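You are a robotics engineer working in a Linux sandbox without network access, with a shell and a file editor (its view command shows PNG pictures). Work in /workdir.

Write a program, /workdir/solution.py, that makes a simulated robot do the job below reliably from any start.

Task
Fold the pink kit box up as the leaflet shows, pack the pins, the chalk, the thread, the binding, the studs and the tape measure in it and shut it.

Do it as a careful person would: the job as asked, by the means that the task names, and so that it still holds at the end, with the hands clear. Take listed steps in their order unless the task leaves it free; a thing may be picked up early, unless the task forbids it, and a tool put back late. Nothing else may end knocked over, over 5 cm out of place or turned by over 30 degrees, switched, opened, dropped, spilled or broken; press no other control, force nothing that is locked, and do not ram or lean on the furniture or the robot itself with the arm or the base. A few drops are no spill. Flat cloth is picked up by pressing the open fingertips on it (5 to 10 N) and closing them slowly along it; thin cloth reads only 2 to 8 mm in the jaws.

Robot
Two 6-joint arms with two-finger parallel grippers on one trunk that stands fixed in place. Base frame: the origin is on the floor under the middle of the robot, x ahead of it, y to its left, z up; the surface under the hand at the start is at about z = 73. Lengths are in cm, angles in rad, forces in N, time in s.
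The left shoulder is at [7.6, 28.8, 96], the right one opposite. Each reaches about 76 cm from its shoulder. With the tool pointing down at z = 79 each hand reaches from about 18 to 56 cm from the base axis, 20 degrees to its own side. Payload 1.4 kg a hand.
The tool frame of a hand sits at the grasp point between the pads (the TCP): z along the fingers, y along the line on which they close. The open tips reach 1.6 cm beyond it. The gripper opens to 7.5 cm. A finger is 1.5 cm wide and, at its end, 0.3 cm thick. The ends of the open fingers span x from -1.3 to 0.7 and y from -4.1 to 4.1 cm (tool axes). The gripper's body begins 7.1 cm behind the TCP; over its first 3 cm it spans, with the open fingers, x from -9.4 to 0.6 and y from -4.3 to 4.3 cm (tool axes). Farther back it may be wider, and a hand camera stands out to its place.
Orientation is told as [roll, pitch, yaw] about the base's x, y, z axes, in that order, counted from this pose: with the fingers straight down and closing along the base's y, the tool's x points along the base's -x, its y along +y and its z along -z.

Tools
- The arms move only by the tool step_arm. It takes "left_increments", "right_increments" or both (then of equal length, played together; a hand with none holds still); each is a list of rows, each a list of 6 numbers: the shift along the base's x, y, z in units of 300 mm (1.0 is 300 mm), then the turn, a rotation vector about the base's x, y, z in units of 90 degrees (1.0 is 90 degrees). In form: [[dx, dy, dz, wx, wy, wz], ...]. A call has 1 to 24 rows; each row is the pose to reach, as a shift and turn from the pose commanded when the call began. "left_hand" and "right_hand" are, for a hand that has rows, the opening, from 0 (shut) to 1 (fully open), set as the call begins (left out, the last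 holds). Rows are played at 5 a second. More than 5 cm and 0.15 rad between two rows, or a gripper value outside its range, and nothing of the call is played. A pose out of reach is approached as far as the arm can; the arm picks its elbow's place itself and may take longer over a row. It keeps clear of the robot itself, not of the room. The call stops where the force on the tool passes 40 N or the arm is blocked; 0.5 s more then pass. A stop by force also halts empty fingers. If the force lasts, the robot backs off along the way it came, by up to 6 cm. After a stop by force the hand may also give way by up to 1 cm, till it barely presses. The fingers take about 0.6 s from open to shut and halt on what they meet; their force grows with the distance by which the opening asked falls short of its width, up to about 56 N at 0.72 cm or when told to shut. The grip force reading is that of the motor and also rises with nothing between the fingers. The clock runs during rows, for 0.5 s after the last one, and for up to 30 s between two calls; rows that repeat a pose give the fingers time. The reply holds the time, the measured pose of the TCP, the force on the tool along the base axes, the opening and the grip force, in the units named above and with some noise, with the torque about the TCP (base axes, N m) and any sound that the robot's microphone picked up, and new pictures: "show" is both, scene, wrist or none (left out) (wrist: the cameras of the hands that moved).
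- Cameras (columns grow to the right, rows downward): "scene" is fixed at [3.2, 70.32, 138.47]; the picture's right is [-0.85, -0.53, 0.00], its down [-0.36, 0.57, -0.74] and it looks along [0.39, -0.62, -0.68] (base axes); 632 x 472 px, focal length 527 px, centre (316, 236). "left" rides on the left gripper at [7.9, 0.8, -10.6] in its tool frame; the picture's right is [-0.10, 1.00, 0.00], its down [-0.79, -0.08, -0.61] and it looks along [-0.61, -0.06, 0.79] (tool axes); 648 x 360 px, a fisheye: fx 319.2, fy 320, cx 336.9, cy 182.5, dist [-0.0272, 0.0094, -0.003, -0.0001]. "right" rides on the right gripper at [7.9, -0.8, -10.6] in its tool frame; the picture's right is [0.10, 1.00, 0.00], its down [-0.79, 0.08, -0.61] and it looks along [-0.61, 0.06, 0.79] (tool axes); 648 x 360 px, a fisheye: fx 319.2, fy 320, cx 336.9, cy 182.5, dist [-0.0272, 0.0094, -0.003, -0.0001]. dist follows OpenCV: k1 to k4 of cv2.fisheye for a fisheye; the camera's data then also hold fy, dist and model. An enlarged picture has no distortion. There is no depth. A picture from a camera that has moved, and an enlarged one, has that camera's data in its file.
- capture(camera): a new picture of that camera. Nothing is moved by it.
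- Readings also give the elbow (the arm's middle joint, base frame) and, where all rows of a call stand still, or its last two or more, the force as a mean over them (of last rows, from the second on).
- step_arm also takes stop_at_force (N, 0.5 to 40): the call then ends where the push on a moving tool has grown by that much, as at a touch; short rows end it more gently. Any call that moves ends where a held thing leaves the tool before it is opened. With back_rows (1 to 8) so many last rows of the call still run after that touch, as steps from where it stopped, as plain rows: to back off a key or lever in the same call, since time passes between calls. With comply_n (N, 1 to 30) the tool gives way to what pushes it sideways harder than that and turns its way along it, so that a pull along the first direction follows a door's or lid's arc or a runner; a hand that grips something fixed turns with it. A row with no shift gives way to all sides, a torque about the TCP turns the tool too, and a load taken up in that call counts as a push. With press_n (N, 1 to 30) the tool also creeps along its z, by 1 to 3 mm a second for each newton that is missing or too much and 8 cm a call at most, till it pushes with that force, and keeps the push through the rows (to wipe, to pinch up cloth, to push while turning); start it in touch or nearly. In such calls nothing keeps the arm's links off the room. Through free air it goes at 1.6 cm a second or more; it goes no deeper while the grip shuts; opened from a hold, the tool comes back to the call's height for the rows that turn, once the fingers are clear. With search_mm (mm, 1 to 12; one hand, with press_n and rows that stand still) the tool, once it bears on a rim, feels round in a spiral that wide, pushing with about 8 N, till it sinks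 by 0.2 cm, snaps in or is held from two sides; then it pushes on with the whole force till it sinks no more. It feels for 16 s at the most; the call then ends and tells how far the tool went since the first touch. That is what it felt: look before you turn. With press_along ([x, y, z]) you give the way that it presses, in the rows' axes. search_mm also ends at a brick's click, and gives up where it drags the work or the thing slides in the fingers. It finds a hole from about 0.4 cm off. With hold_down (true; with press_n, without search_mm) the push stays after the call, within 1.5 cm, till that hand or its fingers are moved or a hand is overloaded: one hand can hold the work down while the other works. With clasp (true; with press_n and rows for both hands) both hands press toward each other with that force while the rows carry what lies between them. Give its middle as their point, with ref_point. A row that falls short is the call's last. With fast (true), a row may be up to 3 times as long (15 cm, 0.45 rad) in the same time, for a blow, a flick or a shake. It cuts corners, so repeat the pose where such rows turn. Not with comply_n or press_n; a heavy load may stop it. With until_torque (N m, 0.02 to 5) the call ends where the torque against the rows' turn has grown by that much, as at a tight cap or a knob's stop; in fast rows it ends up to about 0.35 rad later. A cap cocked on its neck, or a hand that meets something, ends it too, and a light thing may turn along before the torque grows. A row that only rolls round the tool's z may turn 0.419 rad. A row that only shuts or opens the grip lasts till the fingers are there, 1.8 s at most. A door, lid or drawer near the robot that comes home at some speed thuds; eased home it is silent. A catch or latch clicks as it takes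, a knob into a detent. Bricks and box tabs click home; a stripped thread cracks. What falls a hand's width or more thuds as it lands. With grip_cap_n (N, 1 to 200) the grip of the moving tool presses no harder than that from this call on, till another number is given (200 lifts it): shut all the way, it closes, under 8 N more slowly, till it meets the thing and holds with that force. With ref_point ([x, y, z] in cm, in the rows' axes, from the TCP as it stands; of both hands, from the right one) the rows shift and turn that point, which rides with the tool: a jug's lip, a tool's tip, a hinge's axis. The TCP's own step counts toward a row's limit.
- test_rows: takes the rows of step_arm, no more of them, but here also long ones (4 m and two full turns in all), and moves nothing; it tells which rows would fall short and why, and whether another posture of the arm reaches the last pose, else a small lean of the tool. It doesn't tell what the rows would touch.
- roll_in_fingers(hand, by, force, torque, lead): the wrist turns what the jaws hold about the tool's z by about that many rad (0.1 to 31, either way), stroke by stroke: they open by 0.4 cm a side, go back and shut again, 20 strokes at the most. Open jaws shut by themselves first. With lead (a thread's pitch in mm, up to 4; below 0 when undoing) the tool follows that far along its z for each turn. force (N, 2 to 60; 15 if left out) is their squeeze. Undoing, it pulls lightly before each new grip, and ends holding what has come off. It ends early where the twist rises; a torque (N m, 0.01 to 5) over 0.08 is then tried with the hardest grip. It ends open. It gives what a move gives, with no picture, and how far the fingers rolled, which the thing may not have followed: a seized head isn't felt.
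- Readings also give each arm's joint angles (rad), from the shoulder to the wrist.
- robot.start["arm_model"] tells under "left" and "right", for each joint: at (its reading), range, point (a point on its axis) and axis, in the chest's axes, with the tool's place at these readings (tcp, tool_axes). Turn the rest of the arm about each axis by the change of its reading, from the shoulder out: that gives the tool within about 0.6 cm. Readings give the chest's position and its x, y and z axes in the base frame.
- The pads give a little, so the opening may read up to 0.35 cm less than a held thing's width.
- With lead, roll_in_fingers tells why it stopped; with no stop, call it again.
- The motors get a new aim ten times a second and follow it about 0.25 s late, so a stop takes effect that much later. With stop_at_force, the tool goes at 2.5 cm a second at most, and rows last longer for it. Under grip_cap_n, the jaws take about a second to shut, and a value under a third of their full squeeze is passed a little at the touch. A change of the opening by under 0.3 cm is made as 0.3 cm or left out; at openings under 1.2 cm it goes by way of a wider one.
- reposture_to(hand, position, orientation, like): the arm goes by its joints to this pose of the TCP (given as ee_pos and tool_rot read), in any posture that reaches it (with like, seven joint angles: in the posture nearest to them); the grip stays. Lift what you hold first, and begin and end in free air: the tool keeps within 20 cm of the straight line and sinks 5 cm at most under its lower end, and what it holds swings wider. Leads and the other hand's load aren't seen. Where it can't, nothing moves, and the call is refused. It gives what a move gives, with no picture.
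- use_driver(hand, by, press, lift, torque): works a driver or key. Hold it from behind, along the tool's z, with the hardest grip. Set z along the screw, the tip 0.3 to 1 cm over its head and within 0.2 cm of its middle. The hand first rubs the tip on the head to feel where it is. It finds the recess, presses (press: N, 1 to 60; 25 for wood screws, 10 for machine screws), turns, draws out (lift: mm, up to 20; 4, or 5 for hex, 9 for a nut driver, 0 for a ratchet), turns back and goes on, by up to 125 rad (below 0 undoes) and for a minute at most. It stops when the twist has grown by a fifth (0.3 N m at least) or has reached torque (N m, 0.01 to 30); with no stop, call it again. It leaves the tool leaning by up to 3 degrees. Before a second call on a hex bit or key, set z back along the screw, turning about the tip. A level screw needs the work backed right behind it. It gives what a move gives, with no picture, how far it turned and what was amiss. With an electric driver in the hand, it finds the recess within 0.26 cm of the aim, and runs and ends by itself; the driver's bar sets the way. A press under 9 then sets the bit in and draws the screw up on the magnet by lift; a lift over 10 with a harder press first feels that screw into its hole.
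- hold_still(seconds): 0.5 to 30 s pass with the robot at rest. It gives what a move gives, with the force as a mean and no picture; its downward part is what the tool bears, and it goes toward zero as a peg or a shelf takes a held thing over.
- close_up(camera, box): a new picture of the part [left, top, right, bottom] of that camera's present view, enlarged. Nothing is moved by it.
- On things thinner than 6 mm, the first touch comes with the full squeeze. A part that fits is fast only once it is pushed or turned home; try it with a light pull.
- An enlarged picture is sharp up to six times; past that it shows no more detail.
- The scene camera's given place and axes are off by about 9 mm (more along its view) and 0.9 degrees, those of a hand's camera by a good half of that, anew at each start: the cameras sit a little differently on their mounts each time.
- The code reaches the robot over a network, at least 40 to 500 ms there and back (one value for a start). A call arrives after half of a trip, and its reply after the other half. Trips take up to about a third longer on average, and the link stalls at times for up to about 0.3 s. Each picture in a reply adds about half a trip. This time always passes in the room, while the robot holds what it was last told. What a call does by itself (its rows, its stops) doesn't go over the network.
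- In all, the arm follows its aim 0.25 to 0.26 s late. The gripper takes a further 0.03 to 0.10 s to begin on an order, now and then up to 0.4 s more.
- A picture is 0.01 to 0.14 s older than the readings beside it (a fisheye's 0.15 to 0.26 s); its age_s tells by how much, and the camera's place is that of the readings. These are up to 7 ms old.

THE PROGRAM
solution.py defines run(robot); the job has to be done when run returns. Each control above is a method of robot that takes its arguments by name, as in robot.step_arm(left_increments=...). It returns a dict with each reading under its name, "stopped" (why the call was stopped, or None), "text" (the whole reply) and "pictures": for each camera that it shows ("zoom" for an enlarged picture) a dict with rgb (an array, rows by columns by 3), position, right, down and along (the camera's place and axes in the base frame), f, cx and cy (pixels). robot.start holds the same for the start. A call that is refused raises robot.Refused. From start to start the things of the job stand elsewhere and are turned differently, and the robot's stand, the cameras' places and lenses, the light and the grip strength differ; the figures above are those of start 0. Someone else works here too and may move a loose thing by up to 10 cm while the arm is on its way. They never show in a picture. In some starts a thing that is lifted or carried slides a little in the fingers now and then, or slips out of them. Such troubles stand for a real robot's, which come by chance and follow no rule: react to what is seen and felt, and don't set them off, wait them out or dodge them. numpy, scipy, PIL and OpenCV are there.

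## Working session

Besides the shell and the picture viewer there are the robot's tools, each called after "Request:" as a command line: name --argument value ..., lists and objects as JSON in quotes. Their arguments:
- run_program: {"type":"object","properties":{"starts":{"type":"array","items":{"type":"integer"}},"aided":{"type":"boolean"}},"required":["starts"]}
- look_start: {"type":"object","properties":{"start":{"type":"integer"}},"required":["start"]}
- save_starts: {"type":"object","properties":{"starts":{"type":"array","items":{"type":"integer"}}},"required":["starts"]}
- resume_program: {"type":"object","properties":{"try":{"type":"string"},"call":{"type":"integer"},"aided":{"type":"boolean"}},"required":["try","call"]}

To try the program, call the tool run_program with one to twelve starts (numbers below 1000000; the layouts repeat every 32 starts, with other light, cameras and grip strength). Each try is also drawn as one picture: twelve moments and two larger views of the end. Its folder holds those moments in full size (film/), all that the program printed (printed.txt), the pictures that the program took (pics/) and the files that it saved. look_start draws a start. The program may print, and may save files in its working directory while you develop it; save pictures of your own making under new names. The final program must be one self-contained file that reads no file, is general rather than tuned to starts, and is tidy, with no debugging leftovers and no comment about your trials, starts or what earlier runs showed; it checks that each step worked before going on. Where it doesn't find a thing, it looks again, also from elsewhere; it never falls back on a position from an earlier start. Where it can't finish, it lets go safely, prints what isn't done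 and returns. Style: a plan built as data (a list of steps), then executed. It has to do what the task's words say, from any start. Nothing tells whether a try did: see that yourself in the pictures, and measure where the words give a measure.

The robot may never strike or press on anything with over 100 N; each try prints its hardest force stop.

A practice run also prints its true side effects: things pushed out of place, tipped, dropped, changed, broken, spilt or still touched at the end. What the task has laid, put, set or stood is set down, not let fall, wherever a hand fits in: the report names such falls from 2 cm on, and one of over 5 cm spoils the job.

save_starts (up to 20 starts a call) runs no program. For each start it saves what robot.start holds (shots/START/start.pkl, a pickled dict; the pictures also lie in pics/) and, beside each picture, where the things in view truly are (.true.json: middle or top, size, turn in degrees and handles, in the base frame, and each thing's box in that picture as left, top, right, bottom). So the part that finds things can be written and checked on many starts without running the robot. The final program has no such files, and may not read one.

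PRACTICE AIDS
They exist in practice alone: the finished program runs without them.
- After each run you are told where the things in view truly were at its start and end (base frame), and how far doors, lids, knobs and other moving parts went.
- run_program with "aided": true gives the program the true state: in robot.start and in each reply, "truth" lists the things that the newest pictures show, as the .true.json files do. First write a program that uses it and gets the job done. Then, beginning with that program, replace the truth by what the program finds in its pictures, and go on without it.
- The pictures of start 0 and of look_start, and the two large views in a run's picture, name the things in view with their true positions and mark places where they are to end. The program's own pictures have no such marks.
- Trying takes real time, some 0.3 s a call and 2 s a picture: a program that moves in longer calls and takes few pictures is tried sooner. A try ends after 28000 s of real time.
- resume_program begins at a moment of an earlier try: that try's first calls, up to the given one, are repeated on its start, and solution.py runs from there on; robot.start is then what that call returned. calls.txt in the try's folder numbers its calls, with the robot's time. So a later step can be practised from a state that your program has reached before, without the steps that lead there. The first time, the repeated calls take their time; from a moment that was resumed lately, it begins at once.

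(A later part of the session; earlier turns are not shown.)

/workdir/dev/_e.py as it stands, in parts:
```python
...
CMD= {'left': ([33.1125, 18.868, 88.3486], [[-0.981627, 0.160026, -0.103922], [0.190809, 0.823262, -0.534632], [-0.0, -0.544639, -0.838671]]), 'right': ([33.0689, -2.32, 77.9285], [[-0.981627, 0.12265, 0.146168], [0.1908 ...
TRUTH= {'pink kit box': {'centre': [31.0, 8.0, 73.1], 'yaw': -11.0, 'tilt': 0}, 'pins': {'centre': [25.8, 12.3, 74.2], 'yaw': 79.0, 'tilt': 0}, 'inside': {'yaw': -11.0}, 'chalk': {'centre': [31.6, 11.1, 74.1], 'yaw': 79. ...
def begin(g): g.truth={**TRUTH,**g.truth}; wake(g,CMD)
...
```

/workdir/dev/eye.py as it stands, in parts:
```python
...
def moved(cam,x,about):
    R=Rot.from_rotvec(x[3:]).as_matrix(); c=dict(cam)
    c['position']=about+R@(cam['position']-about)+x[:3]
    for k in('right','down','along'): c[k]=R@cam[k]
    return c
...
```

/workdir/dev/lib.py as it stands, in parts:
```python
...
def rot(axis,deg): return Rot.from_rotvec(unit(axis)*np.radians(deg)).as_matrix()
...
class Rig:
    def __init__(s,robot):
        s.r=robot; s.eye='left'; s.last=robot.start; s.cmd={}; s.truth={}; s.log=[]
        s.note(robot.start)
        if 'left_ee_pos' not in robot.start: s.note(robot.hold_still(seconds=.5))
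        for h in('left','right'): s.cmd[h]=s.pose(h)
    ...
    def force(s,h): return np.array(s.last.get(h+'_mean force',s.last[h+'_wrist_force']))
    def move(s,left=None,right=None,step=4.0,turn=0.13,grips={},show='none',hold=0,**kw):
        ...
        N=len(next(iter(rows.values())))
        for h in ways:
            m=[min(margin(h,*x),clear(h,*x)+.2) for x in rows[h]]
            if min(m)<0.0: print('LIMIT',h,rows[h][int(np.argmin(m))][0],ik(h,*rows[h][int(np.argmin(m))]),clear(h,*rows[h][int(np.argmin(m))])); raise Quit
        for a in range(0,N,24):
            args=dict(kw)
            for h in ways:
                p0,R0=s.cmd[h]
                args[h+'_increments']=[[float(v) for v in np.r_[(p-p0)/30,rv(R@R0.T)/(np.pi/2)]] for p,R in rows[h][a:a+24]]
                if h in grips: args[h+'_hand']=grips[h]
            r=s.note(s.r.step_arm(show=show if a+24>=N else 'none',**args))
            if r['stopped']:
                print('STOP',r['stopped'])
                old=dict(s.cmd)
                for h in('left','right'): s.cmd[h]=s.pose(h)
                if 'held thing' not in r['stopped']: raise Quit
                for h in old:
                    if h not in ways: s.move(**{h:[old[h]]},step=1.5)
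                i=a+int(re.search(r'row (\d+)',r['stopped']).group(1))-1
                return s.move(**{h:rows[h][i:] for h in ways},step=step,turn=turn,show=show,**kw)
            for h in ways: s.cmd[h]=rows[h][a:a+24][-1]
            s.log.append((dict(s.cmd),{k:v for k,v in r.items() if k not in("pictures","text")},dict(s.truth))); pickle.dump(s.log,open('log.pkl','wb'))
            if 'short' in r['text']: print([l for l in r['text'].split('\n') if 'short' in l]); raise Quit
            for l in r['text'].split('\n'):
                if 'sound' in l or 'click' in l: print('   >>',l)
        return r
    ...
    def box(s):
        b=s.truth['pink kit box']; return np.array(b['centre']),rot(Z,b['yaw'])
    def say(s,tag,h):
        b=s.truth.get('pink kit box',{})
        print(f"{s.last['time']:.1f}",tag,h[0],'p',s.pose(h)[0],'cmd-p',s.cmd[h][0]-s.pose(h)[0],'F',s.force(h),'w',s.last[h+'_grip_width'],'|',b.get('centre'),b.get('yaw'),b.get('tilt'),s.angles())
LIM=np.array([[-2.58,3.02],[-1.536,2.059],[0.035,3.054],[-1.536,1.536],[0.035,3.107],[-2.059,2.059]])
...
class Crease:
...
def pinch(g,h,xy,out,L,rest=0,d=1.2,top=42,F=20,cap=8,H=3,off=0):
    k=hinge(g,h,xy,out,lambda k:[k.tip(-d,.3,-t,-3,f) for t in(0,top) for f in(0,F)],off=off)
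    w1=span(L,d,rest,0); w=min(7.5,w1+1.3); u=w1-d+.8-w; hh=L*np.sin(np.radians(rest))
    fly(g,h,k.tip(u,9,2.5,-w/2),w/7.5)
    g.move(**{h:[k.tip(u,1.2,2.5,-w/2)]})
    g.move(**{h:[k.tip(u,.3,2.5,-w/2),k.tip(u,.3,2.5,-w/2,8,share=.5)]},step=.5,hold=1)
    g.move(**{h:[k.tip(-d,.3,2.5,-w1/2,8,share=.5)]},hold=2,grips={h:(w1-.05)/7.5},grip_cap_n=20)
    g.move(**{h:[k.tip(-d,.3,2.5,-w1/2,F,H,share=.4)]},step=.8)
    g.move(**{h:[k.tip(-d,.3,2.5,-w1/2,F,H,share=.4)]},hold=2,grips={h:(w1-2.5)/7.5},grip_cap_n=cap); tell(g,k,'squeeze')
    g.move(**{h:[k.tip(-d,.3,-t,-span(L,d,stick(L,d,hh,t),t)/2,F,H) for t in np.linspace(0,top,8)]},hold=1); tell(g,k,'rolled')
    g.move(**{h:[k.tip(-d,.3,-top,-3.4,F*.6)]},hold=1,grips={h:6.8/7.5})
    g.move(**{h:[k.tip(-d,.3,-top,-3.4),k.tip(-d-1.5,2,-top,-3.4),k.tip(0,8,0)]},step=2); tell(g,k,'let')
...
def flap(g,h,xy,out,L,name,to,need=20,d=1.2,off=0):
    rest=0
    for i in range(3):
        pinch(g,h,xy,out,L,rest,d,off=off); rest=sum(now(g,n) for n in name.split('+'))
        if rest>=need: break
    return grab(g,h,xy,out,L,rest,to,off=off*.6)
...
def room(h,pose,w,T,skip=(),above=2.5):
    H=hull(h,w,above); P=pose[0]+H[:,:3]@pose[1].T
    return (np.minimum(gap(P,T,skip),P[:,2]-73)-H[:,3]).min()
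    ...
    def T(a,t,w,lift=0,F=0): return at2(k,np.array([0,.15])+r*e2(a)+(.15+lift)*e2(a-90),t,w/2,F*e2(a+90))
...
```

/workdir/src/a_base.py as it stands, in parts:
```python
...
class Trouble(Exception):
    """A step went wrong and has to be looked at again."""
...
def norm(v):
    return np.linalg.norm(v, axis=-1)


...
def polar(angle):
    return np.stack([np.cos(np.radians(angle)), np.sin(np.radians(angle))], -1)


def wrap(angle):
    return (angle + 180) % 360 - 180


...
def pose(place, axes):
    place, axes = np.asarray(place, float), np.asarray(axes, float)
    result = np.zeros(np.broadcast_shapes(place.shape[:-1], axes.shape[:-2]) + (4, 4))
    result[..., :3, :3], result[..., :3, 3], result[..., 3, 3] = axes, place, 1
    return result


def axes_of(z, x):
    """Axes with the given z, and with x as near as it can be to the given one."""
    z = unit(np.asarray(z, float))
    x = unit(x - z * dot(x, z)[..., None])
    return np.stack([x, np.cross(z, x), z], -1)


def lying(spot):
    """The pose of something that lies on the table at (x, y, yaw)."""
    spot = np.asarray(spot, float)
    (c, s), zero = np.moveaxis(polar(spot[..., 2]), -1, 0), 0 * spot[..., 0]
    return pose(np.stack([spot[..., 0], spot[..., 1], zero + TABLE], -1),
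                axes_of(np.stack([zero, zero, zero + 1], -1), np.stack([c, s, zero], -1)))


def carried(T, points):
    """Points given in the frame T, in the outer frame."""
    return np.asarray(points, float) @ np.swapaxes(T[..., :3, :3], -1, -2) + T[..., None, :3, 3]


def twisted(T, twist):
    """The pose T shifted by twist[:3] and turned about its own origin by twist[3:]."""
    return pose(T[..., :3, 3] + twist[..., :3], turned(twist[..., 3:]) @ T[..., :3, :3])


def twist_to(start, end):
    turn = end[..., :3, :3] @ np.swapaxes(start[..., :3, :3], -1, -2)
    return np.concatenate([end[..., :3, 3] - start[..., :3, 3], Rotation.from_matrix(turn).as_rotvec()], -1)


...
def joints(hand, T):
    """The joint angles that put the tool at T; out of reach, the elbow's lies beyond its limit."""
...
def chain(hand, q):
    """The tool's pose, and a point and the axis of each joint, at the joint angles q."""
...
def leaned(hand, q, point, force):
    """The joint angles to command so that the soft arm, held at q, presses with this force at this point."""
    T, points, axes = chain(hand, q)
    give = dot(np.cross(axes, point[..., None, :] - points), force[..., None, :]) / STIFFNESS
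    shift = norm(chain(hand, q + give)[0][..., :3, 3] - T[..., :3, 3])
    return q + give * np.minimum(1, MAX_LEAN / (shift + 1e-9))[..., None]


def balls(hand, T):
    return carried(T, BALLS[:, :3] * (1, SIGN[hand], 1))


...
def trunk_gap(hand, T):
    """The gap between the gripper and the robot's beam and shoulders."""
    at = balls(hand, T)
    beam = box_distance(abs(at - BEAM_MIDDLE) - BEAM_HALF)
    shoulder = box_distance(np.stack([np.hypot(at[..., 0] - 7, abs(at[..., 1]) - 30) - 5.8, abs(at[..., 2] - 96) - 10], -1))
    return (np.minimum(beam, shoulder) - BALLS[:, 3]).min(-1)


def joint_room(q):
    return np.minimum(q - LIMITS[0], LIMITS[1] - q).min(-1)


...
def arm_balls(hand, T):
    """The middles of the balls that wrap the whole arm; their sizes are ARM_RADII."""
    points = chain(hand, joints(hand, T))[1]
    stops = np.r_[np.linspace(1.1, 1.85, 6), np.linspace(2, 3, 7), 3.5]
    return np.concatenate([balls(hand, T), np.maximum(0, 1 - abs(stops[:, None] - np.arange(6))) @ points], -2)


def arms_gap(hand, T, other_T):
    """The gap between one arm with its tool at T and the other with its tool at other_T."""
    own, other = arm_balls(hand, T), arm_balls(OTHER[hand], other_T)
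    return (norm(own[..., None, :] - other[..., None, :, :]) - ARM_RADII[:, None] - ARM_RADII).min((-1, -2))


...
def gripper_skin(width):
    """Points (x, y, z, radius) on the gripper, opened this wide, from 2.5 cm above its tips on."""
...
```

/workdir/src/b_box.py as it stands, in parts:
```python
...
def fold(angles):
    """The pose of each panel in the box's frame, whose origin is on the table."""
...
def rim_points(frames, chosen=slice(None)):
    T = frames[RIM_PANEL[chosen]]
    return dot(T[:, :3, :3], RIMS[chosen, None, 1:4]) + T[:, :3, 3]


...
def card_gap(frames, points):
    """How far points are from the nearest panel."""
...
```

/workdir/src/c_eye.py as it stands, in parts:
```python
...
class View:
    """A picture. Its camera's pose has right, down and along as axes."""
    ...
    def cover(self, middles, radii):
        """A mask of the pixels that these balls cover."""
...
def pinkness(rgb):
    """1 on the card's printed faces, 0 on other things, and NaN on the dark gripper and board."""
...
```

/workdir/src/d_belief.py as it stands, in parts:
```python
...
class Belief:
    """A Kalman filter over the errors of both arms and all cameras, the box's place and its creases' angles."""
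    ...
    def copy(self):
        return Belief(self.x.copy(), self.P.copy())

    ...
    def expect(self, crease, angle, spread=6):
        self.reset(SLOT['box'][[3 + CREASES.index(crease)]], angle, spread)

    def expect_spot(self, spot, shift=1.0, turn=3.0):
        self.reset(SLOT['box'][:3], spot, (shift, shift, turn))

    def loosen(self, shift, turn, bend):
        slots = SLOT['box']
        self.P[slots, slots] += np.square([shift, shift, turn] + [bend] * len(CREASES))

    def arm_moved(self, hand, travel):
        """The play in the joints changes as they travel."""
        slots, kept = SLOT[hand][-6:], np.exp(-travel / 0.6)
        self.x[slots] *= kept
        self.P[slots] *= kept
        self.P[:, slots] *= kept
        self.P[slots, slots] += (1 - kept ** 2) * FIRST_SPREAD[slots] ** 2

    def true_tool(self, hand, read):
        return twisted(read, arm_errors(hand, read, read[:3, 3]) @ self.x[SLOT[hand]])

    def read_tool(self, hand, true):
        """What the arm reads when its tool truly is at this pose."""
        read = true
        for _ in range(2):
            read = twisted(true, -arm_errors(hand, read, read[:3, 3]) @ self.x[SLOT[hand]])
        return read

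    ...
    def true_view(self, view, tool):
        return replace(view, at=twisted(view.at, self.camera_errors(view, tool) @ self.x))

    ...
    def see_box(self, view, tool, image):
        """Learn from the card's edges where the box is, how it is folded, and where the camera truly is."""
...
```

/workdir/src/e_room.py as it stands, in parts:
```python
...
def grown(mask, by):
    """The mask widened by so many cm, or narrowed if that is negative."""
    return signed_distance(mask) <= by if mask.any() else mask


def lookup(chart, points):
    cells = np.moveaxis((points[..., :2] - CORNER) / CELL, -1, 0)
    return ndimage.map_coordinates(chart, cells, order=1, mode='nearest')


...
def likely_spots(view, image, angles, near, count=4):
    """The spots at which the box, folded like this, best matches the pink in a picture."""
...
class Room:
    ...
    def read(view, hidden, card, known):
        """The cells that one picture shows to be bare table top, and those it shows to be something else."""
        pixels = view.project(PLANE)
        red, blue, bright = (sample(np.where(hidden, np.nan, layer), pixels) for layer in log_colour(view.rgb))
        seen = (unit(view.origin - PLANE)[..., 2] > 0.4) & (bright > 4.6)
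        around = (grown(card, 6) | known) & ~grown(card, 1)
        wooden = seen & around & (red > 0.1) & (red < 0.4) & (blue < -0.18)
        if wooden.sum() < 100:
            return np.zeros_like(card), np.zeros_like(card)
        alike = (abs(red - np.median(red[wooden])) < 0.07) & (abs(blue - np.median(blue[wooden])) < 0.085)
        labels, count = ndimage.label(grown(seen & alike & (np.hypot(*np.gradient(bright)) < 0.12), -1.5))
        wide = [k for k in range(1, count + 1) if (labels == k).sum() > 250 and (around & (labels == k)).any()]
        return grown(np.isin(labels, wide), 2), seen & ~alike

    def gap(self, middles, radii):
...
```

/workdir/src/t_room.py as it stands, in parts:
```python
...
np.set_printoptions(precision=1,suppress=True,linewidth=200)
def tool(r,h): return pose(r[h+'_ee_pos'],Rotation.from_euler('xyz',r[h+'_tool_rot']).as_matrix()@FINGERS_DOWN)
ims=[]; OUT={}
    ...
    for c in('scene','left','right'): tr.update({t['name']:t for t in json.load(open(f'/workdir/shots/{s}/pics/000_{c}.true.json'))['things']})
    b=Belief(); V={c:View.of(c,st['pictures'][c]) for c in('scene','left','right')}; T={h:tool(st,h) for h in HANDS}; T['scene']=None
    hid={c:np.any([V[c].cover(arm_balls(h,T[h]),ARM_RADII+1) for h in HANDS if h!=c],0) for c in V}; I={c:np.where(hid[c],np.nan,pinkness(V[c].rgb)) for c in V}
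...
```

View /tmp/a.png

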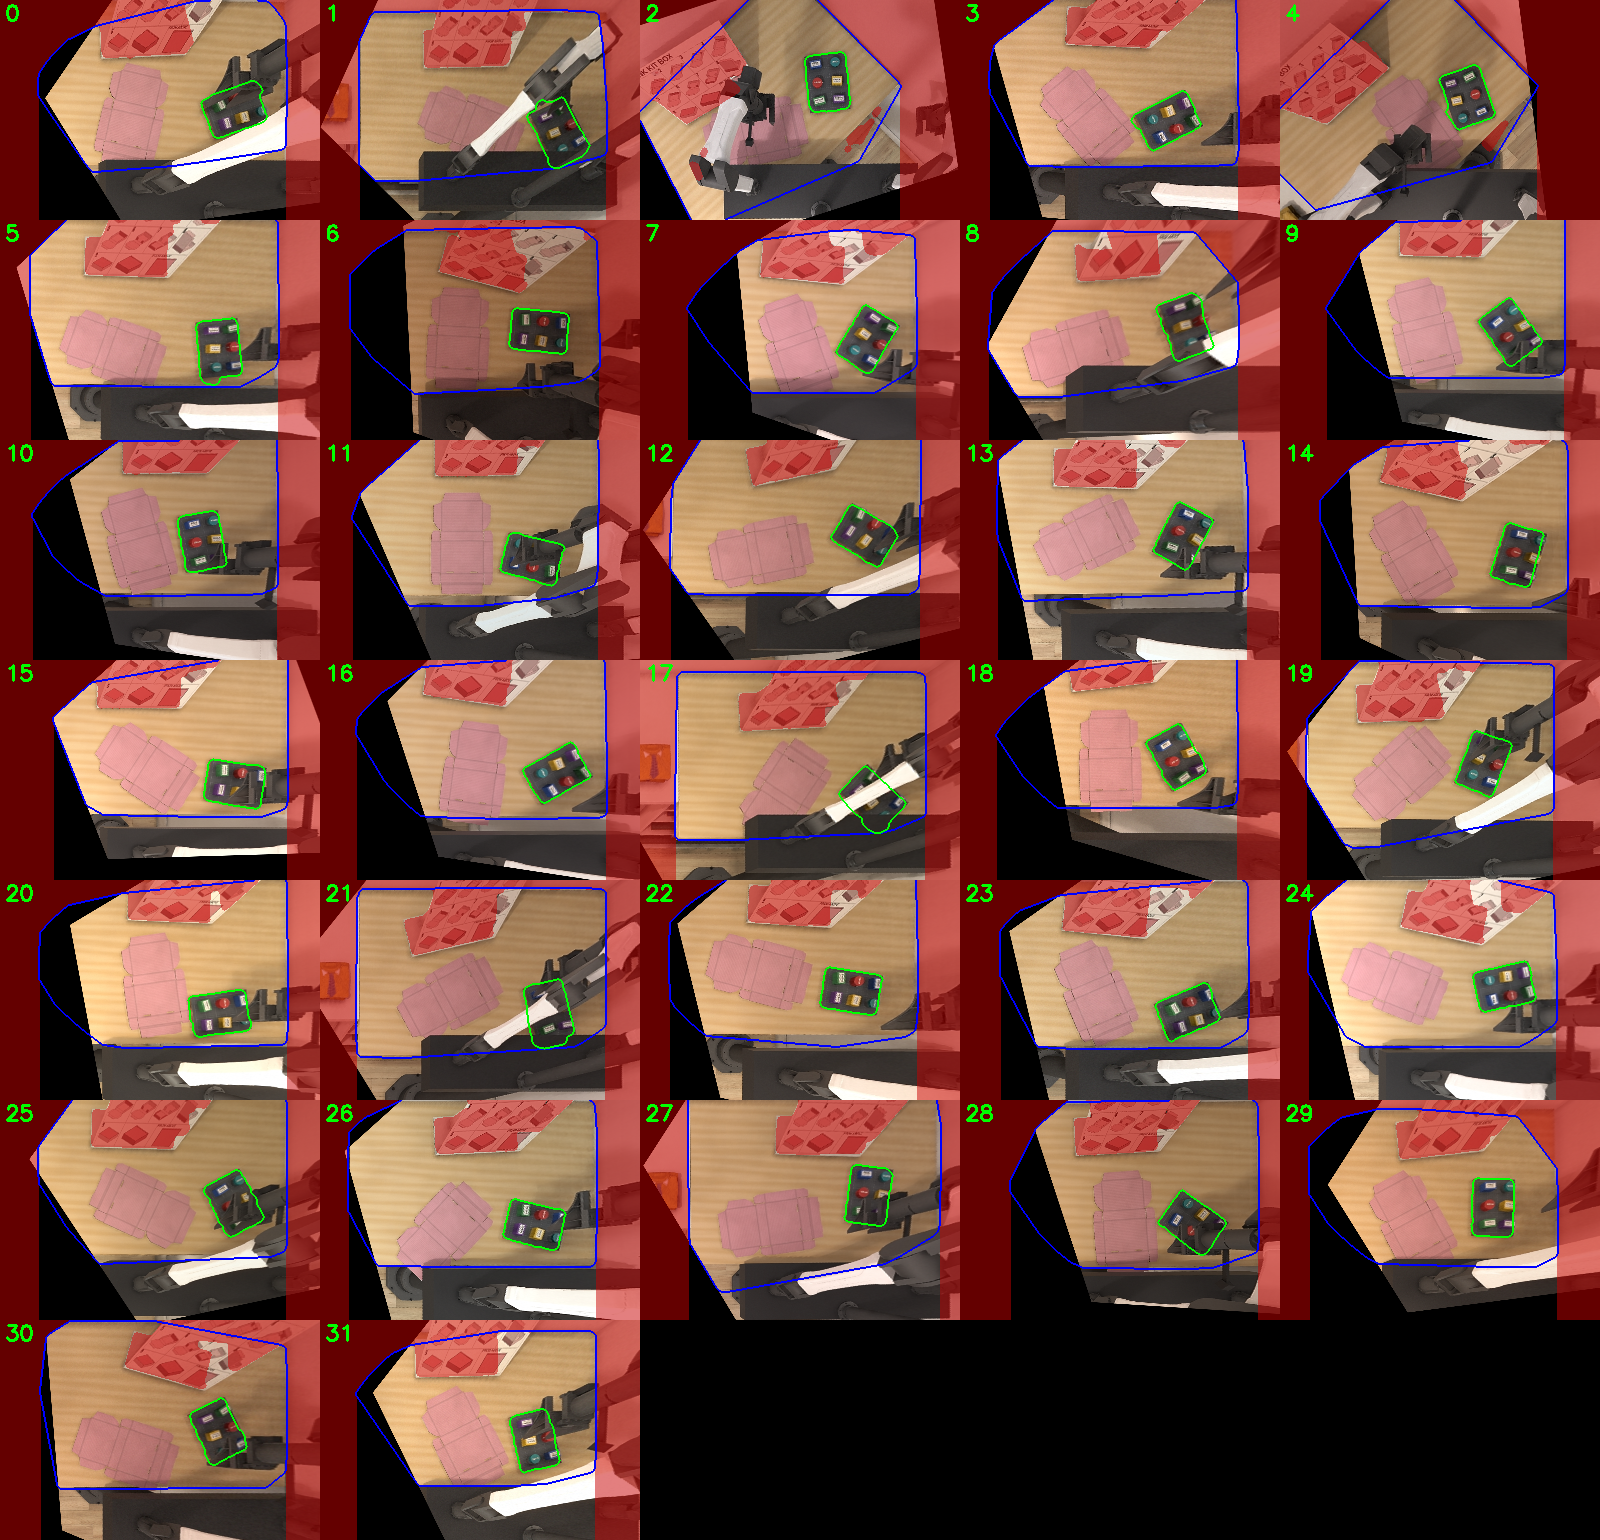

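```bash
cd /workdir && python3 - <<'E'
p='src/e_room.py'; s=open(p).read()
s=s.replace("""        wide = [k for k in range(1, count + 1) if (labels == k).sum() > 250 and (around & (labels == k)).any()]
        return grown(np.isin(labels, wide), 2), seen & ~alike
""","""        areas, beside, old = (np.bincount(labels[mask], minlength=count + 1) for mask in (labels > 0, around, known))
        table = (areas > 0) & ((areas > 2000) & (beside > 50) | (old > areas / 2))
        return grown(table[labels], 2), (bright > 4.6) & ~alike
""")
open(p,'w').write(s)
E
cat > src/f_rig.py <<'E'

# ---------------------------------------------------------------- moving and looking

@dataclass(frozen=True)
class Aim:
    """A pose for a tool, and the force with which it is to press there, at a point given in its own frame."""
    pose: np.ndarray
    force: np.ndarray = field(default_factory=lambda: 0 * UP)
    point: np.ndarray = field(default_factory=lambda: TIP * UP)

    def within(self, T):
        return Aim(T @ self.pose, T[..., :3, :3] @ self.force, self.point)

    def shifted(self, by):
        return Aim(pose(self.pose[..., :3, 3] + by, self.pose[..., :3, :3]))

    def backed(self, by):
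        return self.shifted(-by * self.pose[..., :3, 2])

    def command(self, hand):
        q = joints(hand, self.pose)
        if not self.force.any():
            return q
        return leaned(hand, q, dot(self.pose[..., :3, :3], self.point[..., None, :]) + self.pose[..., :3, 3], self.force)


def read_pose(reply, hand):
    return pose(reply[hand + '_ee_pos'], Rotation.from_euler('xyz', reply[hand + '_tool_rot']).as_matrix() @ FINGERS_DOWN)


class Arm:
    """What one arm was last told, all in terms of its own readings."""

    def __init__(self, hand, reply):
        self.hand = hand
        self.drag, self.trim = np.zeros((2, 6))
        self.restart(reply)

    def restart(self, reply):
        self.command = read_pose(reply, self.hand)
        self.aim = Aim(self.command)

    def rows(self, aims, pace, rest):
        """The aims on the way through these, and the poses to command for them, ahead of the joints' friction."""
        path = []
        for start, end in zip([self.aim] + aims, aims):
            step = twist_to(start.pose, end.pose)
            far = np.array([step, twist_to(*(chain(self.hand, aim.command(self.hand))[0] for aim in (start, end)))])
            count = int(np.ceil(max(norm(far[:, :3]).max() / pace, norm(far[:, 3:]).max() / 0.115, 1)))
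            path += [Aim(twisted(start.pose, t * step), start.force + t * (end.force - start.force),
                         end.point if end.force.any() else start.point) for t in np.arange(1, count + 1) / count]
        path += path[-1:] * rest
        commands = []
        for aim, change in zip(path, np.diff([joints(self.hand, aim.pose) for aim in [self.aim] + path], axis=0)):
            self.drag = np.clip(self.drag + change / 0.003, -1, 1)
            q = aim.command(self.hand) + FRICTION * self.drag + self.trim
            commands.append(chain(self.hand, np.clip(q, LIMITS[0] + 0.005, LIMITS[1] - 0.005))[0])
        return path, np.array(commands)


class Rig:
    """The robot together with what is believed about it and the box."""

    def __init__(self, robot):
        self.robot, self.reply = robot, robot.start
        self.arms = {hand: Arm(hand, robot.start) for hand in HANDS}
        self.belief = Belief()
        self.room = None
        self.clicks = 0

    @property
    def frame(self):
        return lying(self.belief.spot)

    def tool(self, hand):
        return self.belief.true_tool(hand, read_pose(self.reply, hand))

    def width(self, hand):
        return self.reply[hand + '_grip_width']

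    def call(self, name, **arguments):
        try:
            reply = getattr(self.robot, name)(**arguments)
        except self.robot.Refused as refusal:
            raise Trouble(f'refused: {refusal}')
        if 'left_ee_pos' in reply:
            for hand in HANDS:
                travel = joints(hand, read_pose(reply, hand)) - joints(hand, read_pose(self.reply, hand))
                self.belief.arm_moved(hand, abs(travel).sum())
            self.reply = reply
        self.clicks += len(re.findall('click', reply['text']))
        return reply

    def wait(self, seconds):
        self.call('hold_still', seconds=seconds)

    def move(self, hand, aims, pace=3.6, width=None, cap=None, rest=1, free=False):
        """Take a tool through aims in the base frame, at so many cm a row. A free move ends without touching."""
        arm = self.arms[hand]
        aims = [replace(aim, pose=self.belief.read_tool(hand, aim.pose)) for aim in aims] or [arm.aim]
        options = {} if width is None else {hand + '_hand': float(np.clip(width / JAWS, 0, 1))}
        options.update({} if cap is None else {'grip_cap_n': cap})
        for _ in range(3):
            aims = self.play(arm, *arm.rows(aims, pace, rest), options)
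            if not aims:
                break
        if free:
            arm.trim += 0.5 * np.clip(joints(hand, arm.aim.pose) - joints(hand, read_pose(self.reply, hand)), -0.03, 0.03)

    def play(self, arm, path, commands, options):
        """Send the rows. Card that shifts in the jaws may stop a call; then return the aims that are left."""
        for first in range(0, len(path), 24):
            rows = twist_to(arm.command, commands[first:first + 24]) / ([30] * 3 + [np.pi / 2] * 3)
            reply = self.call('step_arm', **{arm.hand + '_increments': rows.tolist()}, **options)
            if not reply['stopped'] and 'short' not in reply['text']:
                arm.aim, arm.command = path[first:first + 24][-1], commands[first:first + 24][-1]
                continue
            other = self.arms[OTHER[arm.hand]]
            holding = other.aim
            arm.restart(reply)
            if reply['stopped']:
                other.restart(reply)
            if 'held thing' not in (reply['stopped'] or ''):
                raise Trouble(reply['stopped'] or 'the arm fell short')
            self.play(other, *other.rows([holding], 1.5, 1), {})
            return path[first + int(re.search(r'row (\d+)', reply['stopped']).group(1)) - 1:]
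        return []

    def follow(self, hand, aims, **options):
        """As move, with aims in the box's frame."""
        self.move(hand, [aim.within(self.frame) for aim in aims], **options)

    def grip(self, hand, width, cap=None, rest=2):
        self.move(hand, [], width=width, cap=cap, rest=rest)

    def clearances(self, hand, T):
        """For poses of a tool: its gaps to the trunk, the other arm, the table, the box and the surroundings."""
        at = balls(hand, T)
        gaps = [trunk_gap(hand, T) - 0.5, arms_gap(hand, T, self.tool(OTHER[hand])) - 4, (at[..., 2] - BALLS[:, 3]).min(-1) - TABLE]
        if self.room:
            gaps += [(card_gap(self.belief.frames(), at) - BALLS[:, 3]).min(-1), self.room.gap(at, BALLS[:, 3])]
        return np.array(gaps)

    def fly(self, hand, goal, width=None, floor=0):
        """Take a tool to a pose through free air, by way of higher postures where the direct one is too tight."""
        start, end = joints(hand, self.tool(hand)), joints(hand, goal)

        def raised(q, reach, height):
            ahead = np.array([np.cos(q[0]), -SIGN[hand] * np.sin(q[0]), 0])
            place = SHOULDER[hand] * (1, 1, 0) + reach * ahead + height * UP
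            return np.r_[joints(hand, pose(place, axes_of(-UP, -ahead)))[:5], q[5]]

        def lifted(T, height):
            return joints(hand, Aim(T).shifted(height * UP).pose)

        highs = (30, 86), (30, 93), (24, 93), (24, 102)
        detours = [[]] + [[lifted(self.tool(hand), a), lifted(goal, b)] for a, b in ((4, 4), (9, 9))]
        detours += [[raised((start + end) / 2, *high)] for high in highs]
        detours += [[lifted(self.tool(hand), 3), raised(start, *high), raised(end, *high), lifted(goal, 3)] for high in highs]
        best = None
        for detour in detours:
            stops = [start, *detour, end]
            q = np.concatenate([np.linspace(a, b, int(abs(b - a).max() / 0.07) + 2)[1:] for a, b in zip(stops, stops[1:])])
            path = chain(hand, np.r_[[start], q])[0]
            gaps = self.clearances(hand, path)
            gaps[2] -= floor
            spare = min((gaps.min(1) - np.minimum(gaps[:, [0, -1]].min(1) - 0.3, 2)).min(), 30 * joint_room(q[:-1]).min(initial=1))
            if best is None or spare > best[0]:
                best = spare, path[1:]
            if spare >= 0:
                break
        if best[0] < -1:
            raise Trouble(f'no free way for the {hand} arm')
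        self.move(hand, [Aim(T) for T in best[1]], width=width, rest=2)

    def park(self, hand):
        rest = chain(hand, np.array([0.0, -0.2, 1.75, 0.85, np.pi / 2, 0]))[0]
        if norm(twist_to(self.tool(hand), rest)[:3]) > 5:
            self.fly(hand, rest)

    def picture(self, camera):
        """A new picture, the pose read for the tool that carries its camera, and the pixels that the arms hide."""
        view = View.of(camera, self.call('capture', camera=camera)['pictures'][camera])
        tool = None if camera == 'scene' else read_pose(self.reply, camera)
        true = self.belief.true_view(view, tool)
        hidden = np.any([true.cover(arm_balls(hand, self.tool(hand)), ARM_RADII) for hand in HANDS if hand != camera], 0)
        return view, tool, hidden

    def best_fit(self, guesses, shots):
        """Keep the guess that fits the pictures best, and return the share of the card's edges that agree."""
        images = [np.where(hidden, np.nan, pinkness(view.rgb)) for view, _, hidden in shots]
        counts = np.array([np.sum([guess.see_box(view, tool, image) for (view, tool, _), image in zip(shots, images)], 0)
                           for guess in guesses])
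        best = np.argmax(2 * counts[:, 0] - counts[:, 1] + 4 * (np.arange(len(guesses)) == 0))
        self.belief = guesses[best]
        return counts[best, 0] / max(counts[best, 1], 40)

    def search(self, shots):
        """Find the box anywhere in these pictures."""
        guesses = [self.belief.copy()] if self.belief.spot.any() else []
        for view, tool, hidden in shots:
            true, image = self.belief.true_view(view, tool), np.where(hidden, np.nan, pinkness(view.rgb))
            for spot in likely_spots(true, image, self.belief.angles, self.belief.spot[:2] if guesses else np.array([40.0, 0])):
                guesses.append(self.belief.copy())
                guesses[-1].expect_spot(spot)
        return self.best_fit(guesses, shots)

    def look(self, *cameras, doubts=()):
        """Measure the box, also trying out other angles (doubts) for some creases. Return how far it had shifted."""
        self.belief.loosen(0.15, 0.4, 0.5)
        before, shots = self.belief.copy(), [self.picture(camera) for camera in cameras]
        guesses = [before.copy() for _ in range(len(doubts) + 1)]
        for guess, doubt in zip(guesses[1:], doubts):
            for crease, angle in doubt.items():
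                guess.expect(crease, angle, 8)
        if self.best_fit(guesses, shots) < 0.65:
            self.belief = before.copy()
            self.belief.loosen(0.5, 1.5, 3)
            if self.search(([] if 'scene' in cameras else [self.picture('scene')]) + shots) < 0.5:
                self.belief = before
                raise Trouble('the box is not to be made out')
        return norm(self.belief.spot[:2] - before.spot[:2]) + 0.25 * abs(wrap(self.belief.spot[2] - before.spot[2]))

E
cat > src/g_site.py <<'E'

# ---------------------------------------------------------------- where to work

EASY, FIT = 2.5, 0.7


@dataclass(frozen=True)
class Section:
    """An upright plane across a crease, in the box's frame: u runs outward from the origin, v up from the table.

    The jaws close within this plane, the camera is on one side of it, and the tool may be pitched out of it.
    """
    origin: tuple
    outward: tuple
    side: int = 1
    pitch: float = 0

    @classmethod
    def across(cls, crease, side, pitch=0, along=0.0):
        """At a crease of the flat blank, shifted along it toward the camera's side."""
        panel = BLANK[crease]
        return cls(tuple(panel.hinge + along * side * np.array(panel.outward)[::-1] * (-1, 1)), panel.outward, side, pitch)

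    def vector(self, uv):
        return np.array((*self.outward, 0.0)) * uv[0] + UP * uv[1]

    def tip(self, uv, tilt, off=0.0, force=(0, 0), bearing=None):
        """The wrist tilted outward, and at uv the point between the fingertips, or that off cm farther out.

        The force acts there too, unless bearing says how far out it does.
        """
        axes = axes_of(self.vector(-polar(90 - tilt)), self.side * np.cross(UP, self.vector((1, 0)))) @ rot(Y, self.pitch)
        place = (*self.origin, 0) + self.vector(uv - off * polar(-tilt)) - TIP * axes[:, 2]
        outer = axes[:, 1] @ self.vector(polar(-tilt))
        return Aim(pose(place, axes), self.vector(force), np.array([0, outer * (off if bearing is None else bearing), TIP]))

    def grip(self, angle, radius, press=0):
        """Holding by its faces a flap that stands at this angle, and pressing its crease onto the table."""
        aim = self.tip((0, CARD / 2) + radius * polar(angle), 90 - angle, force=(0, -press))
        return replace(aim, point=((*self.origin, 0) - aim.pose[:3, 3]) @ aim.pose[:3, :3])


@dataclass(frozen=True)
class Grasp:
    """Taking a flap of this length, at rest at this angle, by its faces."""
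    section: Section
    length: float
    rest: float
    depth: float = 2.2

    @property
    def tilt(self):
        return float(np.clip(62 - self.rest, 0, 40))

    @property
    def overlap(self):
        lowest = 0.45 + 0.75 * abs(np.sin(np.radians(self.section.pitch)))
        return min(self.depth, (self.length * polar(self.rest)[1] - lowest) / polar(self.tilt)[0])

    @property
    def radius(self):
        return self.length - self.overlap - 0.3 * min(1, abs(90 - self.tilt - self.rest) / 28)

    def scoop(self, out, width):
        """The outer finger reaching under the flap's edge, so far out from it."""
        tip = self.length * polar(self.rest) - self.overlap * polar(90 - self.tilt) + (0.15 + out, 0)
        return self.section.tip(tip, self.tilt, width / 2)

    def at(self, angle, press=0):
        return self.section.grip(angle, self.radius, press)

    def above(self):
        return self.scoop(1.1, 3.3).backed(6)

    def aims(self):
        return [self.above(), self.scoop(1.1, 3.3), self.at(90 - self.tilt, 4), self.at(90, 4), self.at(90).backed(6)]

    def take(self, rig):
        """From above, close the jaws on the flap."""
        rig.follow('left', [self.scoop(1.1, 3.3).backed(3)], pace=1.5, free=True)
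        rig.follow('left', [self.scoop(1.1, 3.3), self.scoop(0.1, 3.3)], pace=0.7)
        rig.follow('left', [self.scoop(0.1, 1.5)], width=1.5, cap=40)
        rig.follow('left', [self.at(90 - self.tilt)], pace=0.6, width=0, rest=3)
        if not 0.05 < rig.width('left') < 0.7:
            raise Trouble('the flap is not between the jaws')

    def let_go(self, rig, rest):
        """With the flap upright, open as far as it springs back, and rise."""
        rig.follow('left', [self.at(90)], width=max(3, 2 * self.length * abs(polar(rest)[0]) + 1.2), rest=3)
        rig.follow('left', [self.at(90).backed(6)], pace=2, rest=2)


PITCHES = 0, 10, -10, 20, -20, 30, -30


class Site(Rig):
    """The rig, with the means to judge where the box should lie and to bring it there."""

    def ease(self, hand, aim):
        """How comfortably an arm takes up each of a stack of aims; below 0 it cannot."""
        offsets = self.belief.x[SLOT[hand][:6]]
        ease = 10 * joint_room(joints(hand, aim.pose) - offsets)
        near = ease > 0
        aim = replace(aim, pose=aim.pose[near], force=aim.force[near])
        limits = [ease[near], trunk_gap(hand, aim.pose) - 0.8, self.room.gap(balls(hand, aim.pose), BALLS[:, 3]) + 1]
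        if aim.force.any():
            q = aim.command(hand) - offsets
            limits += [10 * joint_room(q) + 0.7, trunk_gap(hand, chain(hand, q)[0]) + 0.2]
        ease[near] = np.min(limits, 0)
        return ease

    def rate(self, hand, aims, frames, bar=0):
        """The least ease of these aims, for the box lying at each of the frames; exact only where above the bar."""
        rating = np.full(len(frames), EASY)
        for aim in aims:
            alive = rating > bar
            if alive.any():
                rating[alive] = np.minimum(rating[alive], self.ease(hand, aim.within(frames[alive])))
        return rating

    def leeway(self, frames):
        """For the box at each of the frames: its gap to the surroundings, or its want of support."""
        rim = rim_points(fold(self.belief.angles))
        hull = cv2.convexHull(rim[:, :2].astype(np.float32))[:, 0]
        points = carried(frames, np.r_[rim[::40], np.c_[hull, 0 * hull[:, 0]]])
        gap = np.minimum(lookup(np.minimum(self.room.to_board, self.room.to_tall), points), norm(points[..., :2]) - 14).min(-1)
        floor = carried(frames, [(0, 0, 0), *[(*corner, 0) for corner in BLANK['floor'].outline]])
        support = lookup(self.room.to_edge, floor) - (6, -4, -4, -4, -4)
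        return np.minimum(gap, support.min(-1))

    def fits(self, aims, angles, width, skip=()):
        """The gap between the gripper's body at these aims and the box, folded like this."""
        skin = gripper_skin(width)
        points = carried(np.array([aim.pose for aim in aims]), skin[:, :3])
        return (np.minimum(card_gap(fold(angles), points, skip), points[..., 2]) - skin[:, 3]).min((-1, -2))

    def approach(self, hand, aim, width, needs=()):
        """Fly to an aim over the box and look from there; follow the box if it has moved."""
        for _ in range(3):
            if self.rate(hand, [aim, *needs], self.frame[None])[0] < 0:
                raise Trouble('the box is out of reach')
            self.fly(hand, aim.within(self.frame).pose, width, floor=3)
            if self.look(hand) < 2:
                return
        raise Trouble('the box does not lie still')

    def handles(self):
        """The ways to take hold of the box by a side that stands up."""
        for side, facing, pitch in product(('left side', 'right side'), (1, -1), PITCHES):
            grasp = Grasp(Section.across(side, facing, pitch, 1), WALL, self.belief.angle(side))
            if grasp.rest > 16 and self.fits([grasp.at(90)], self.belief.angles, 0.3, [side]) > 0.6:
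                yield side, grasp

    def drags(self):
        """The ways to press both fingertips on the floor of the flat blank."""
        return [Section((0, y), tuple(polar(turn))).tip((0, CARD), 0, force=(0, -9))
                for y in (-4, 4) for turn in (0, 90, 180, 270)]

    def bring(self, steps):
        """Move the box toward a spot that suits the first of these steps and as many of the next as may be."""
        here = self.belief.spot
        axes = [here[0] + np.arange(-40, 41, 2), here[1] + np.arange(-60, 61, 2), here[2] + np.arange(-180, 180, 6)]
        spots = np.stack(np.meshgrid(*axes, indexing='ij'), -1)
        inside = (spots[..., 0] > 20) & (norm(spots[..., :2] - SHOULDER['left'][:2]) < 66)
        leeway = np.full(inside.shape, -np.inf)
        leeway[inside] = self.leeway(lying(spots[inside]))
        offset = norm((spots - here) * (1, 1, 0.4))
        free = leeway > np.minimum(1.0, leeway[offset < 0.1].min() - 0.8 + 0.15 * offset)
        index = np.where(free, np.cumsum(free).reshape(free.shape) - 1, -1)
        spots, leeway, frames, count = spots[free], leeway[free], lying(spots[free]), free.sum()

        handles = list(self.handles())
        layers = ([([grasp.at(90)], grasp.aims(), abs(grasp.section.pitch) / 40) for _, grasp in handles]
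                  or [([drag], [drag.shifted(8 * UP)], 0) for drag in self.drags()])
        moves = [m for m in product((-1, 0, 1), repeat=3) if m > (0, 0, 0) and (handles or not m[2])]
        padded = np.pad(np.pad(index, ((1, 1), (1, 1), (0, 0)), constant_values=-1), ((0, 0), (0, 0), (1, 1)), 'wrap')
        pairs = [np.c_[np.arange(count), np.roll(padded, np.negative(m), (0, 1, 2))[1:-1, 1:-1, 1:-1][free],
                       np.full(count, round(10 * norm(np.array(m) * (2, 2, 1.5))))] for m in moves]
        a, b, length = np.concatenate([p[p[:, 1] >= 0] for p in pairs]).T
        links = []
        for k, (holding, taking, cost) in enumerate(layers, 1):
            ease = self.rate('left', holding, frames)
            strain = 1 + cost + 3 * np.maximum(0, 2.5 - leeway) + np.maximum(0, 1.5 - ease)
            ok = (ease[a] > 0.4) & (ease[b] > 0.4)
            links.append((a[ok] + k * count, b[ok] + k * count, length[ok] / 20 * (strain[a[ok]] + strain[b[ok]])))
            take = np.flatnonzero(ease > 0.4)
            take = take[self.rate('left', taking if handles and grasp_is_low(handles[k - 1]) else taking, frames[take]) > 0.4]
            links.append((take, take + k * count, np.full(len(take), 40.0)))
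        a, b, length = map(np.concatenate, zip(*links))
        graph = sparse.coo_matrix((length, (a, b)), ((len(layers) + 1) * count,) * 2).tocsr()
        cost, came = dijkstra(graph, False, index[offset < 0.1][0], return_predecessors=True)

E
echo
```

```text
(no output)
```

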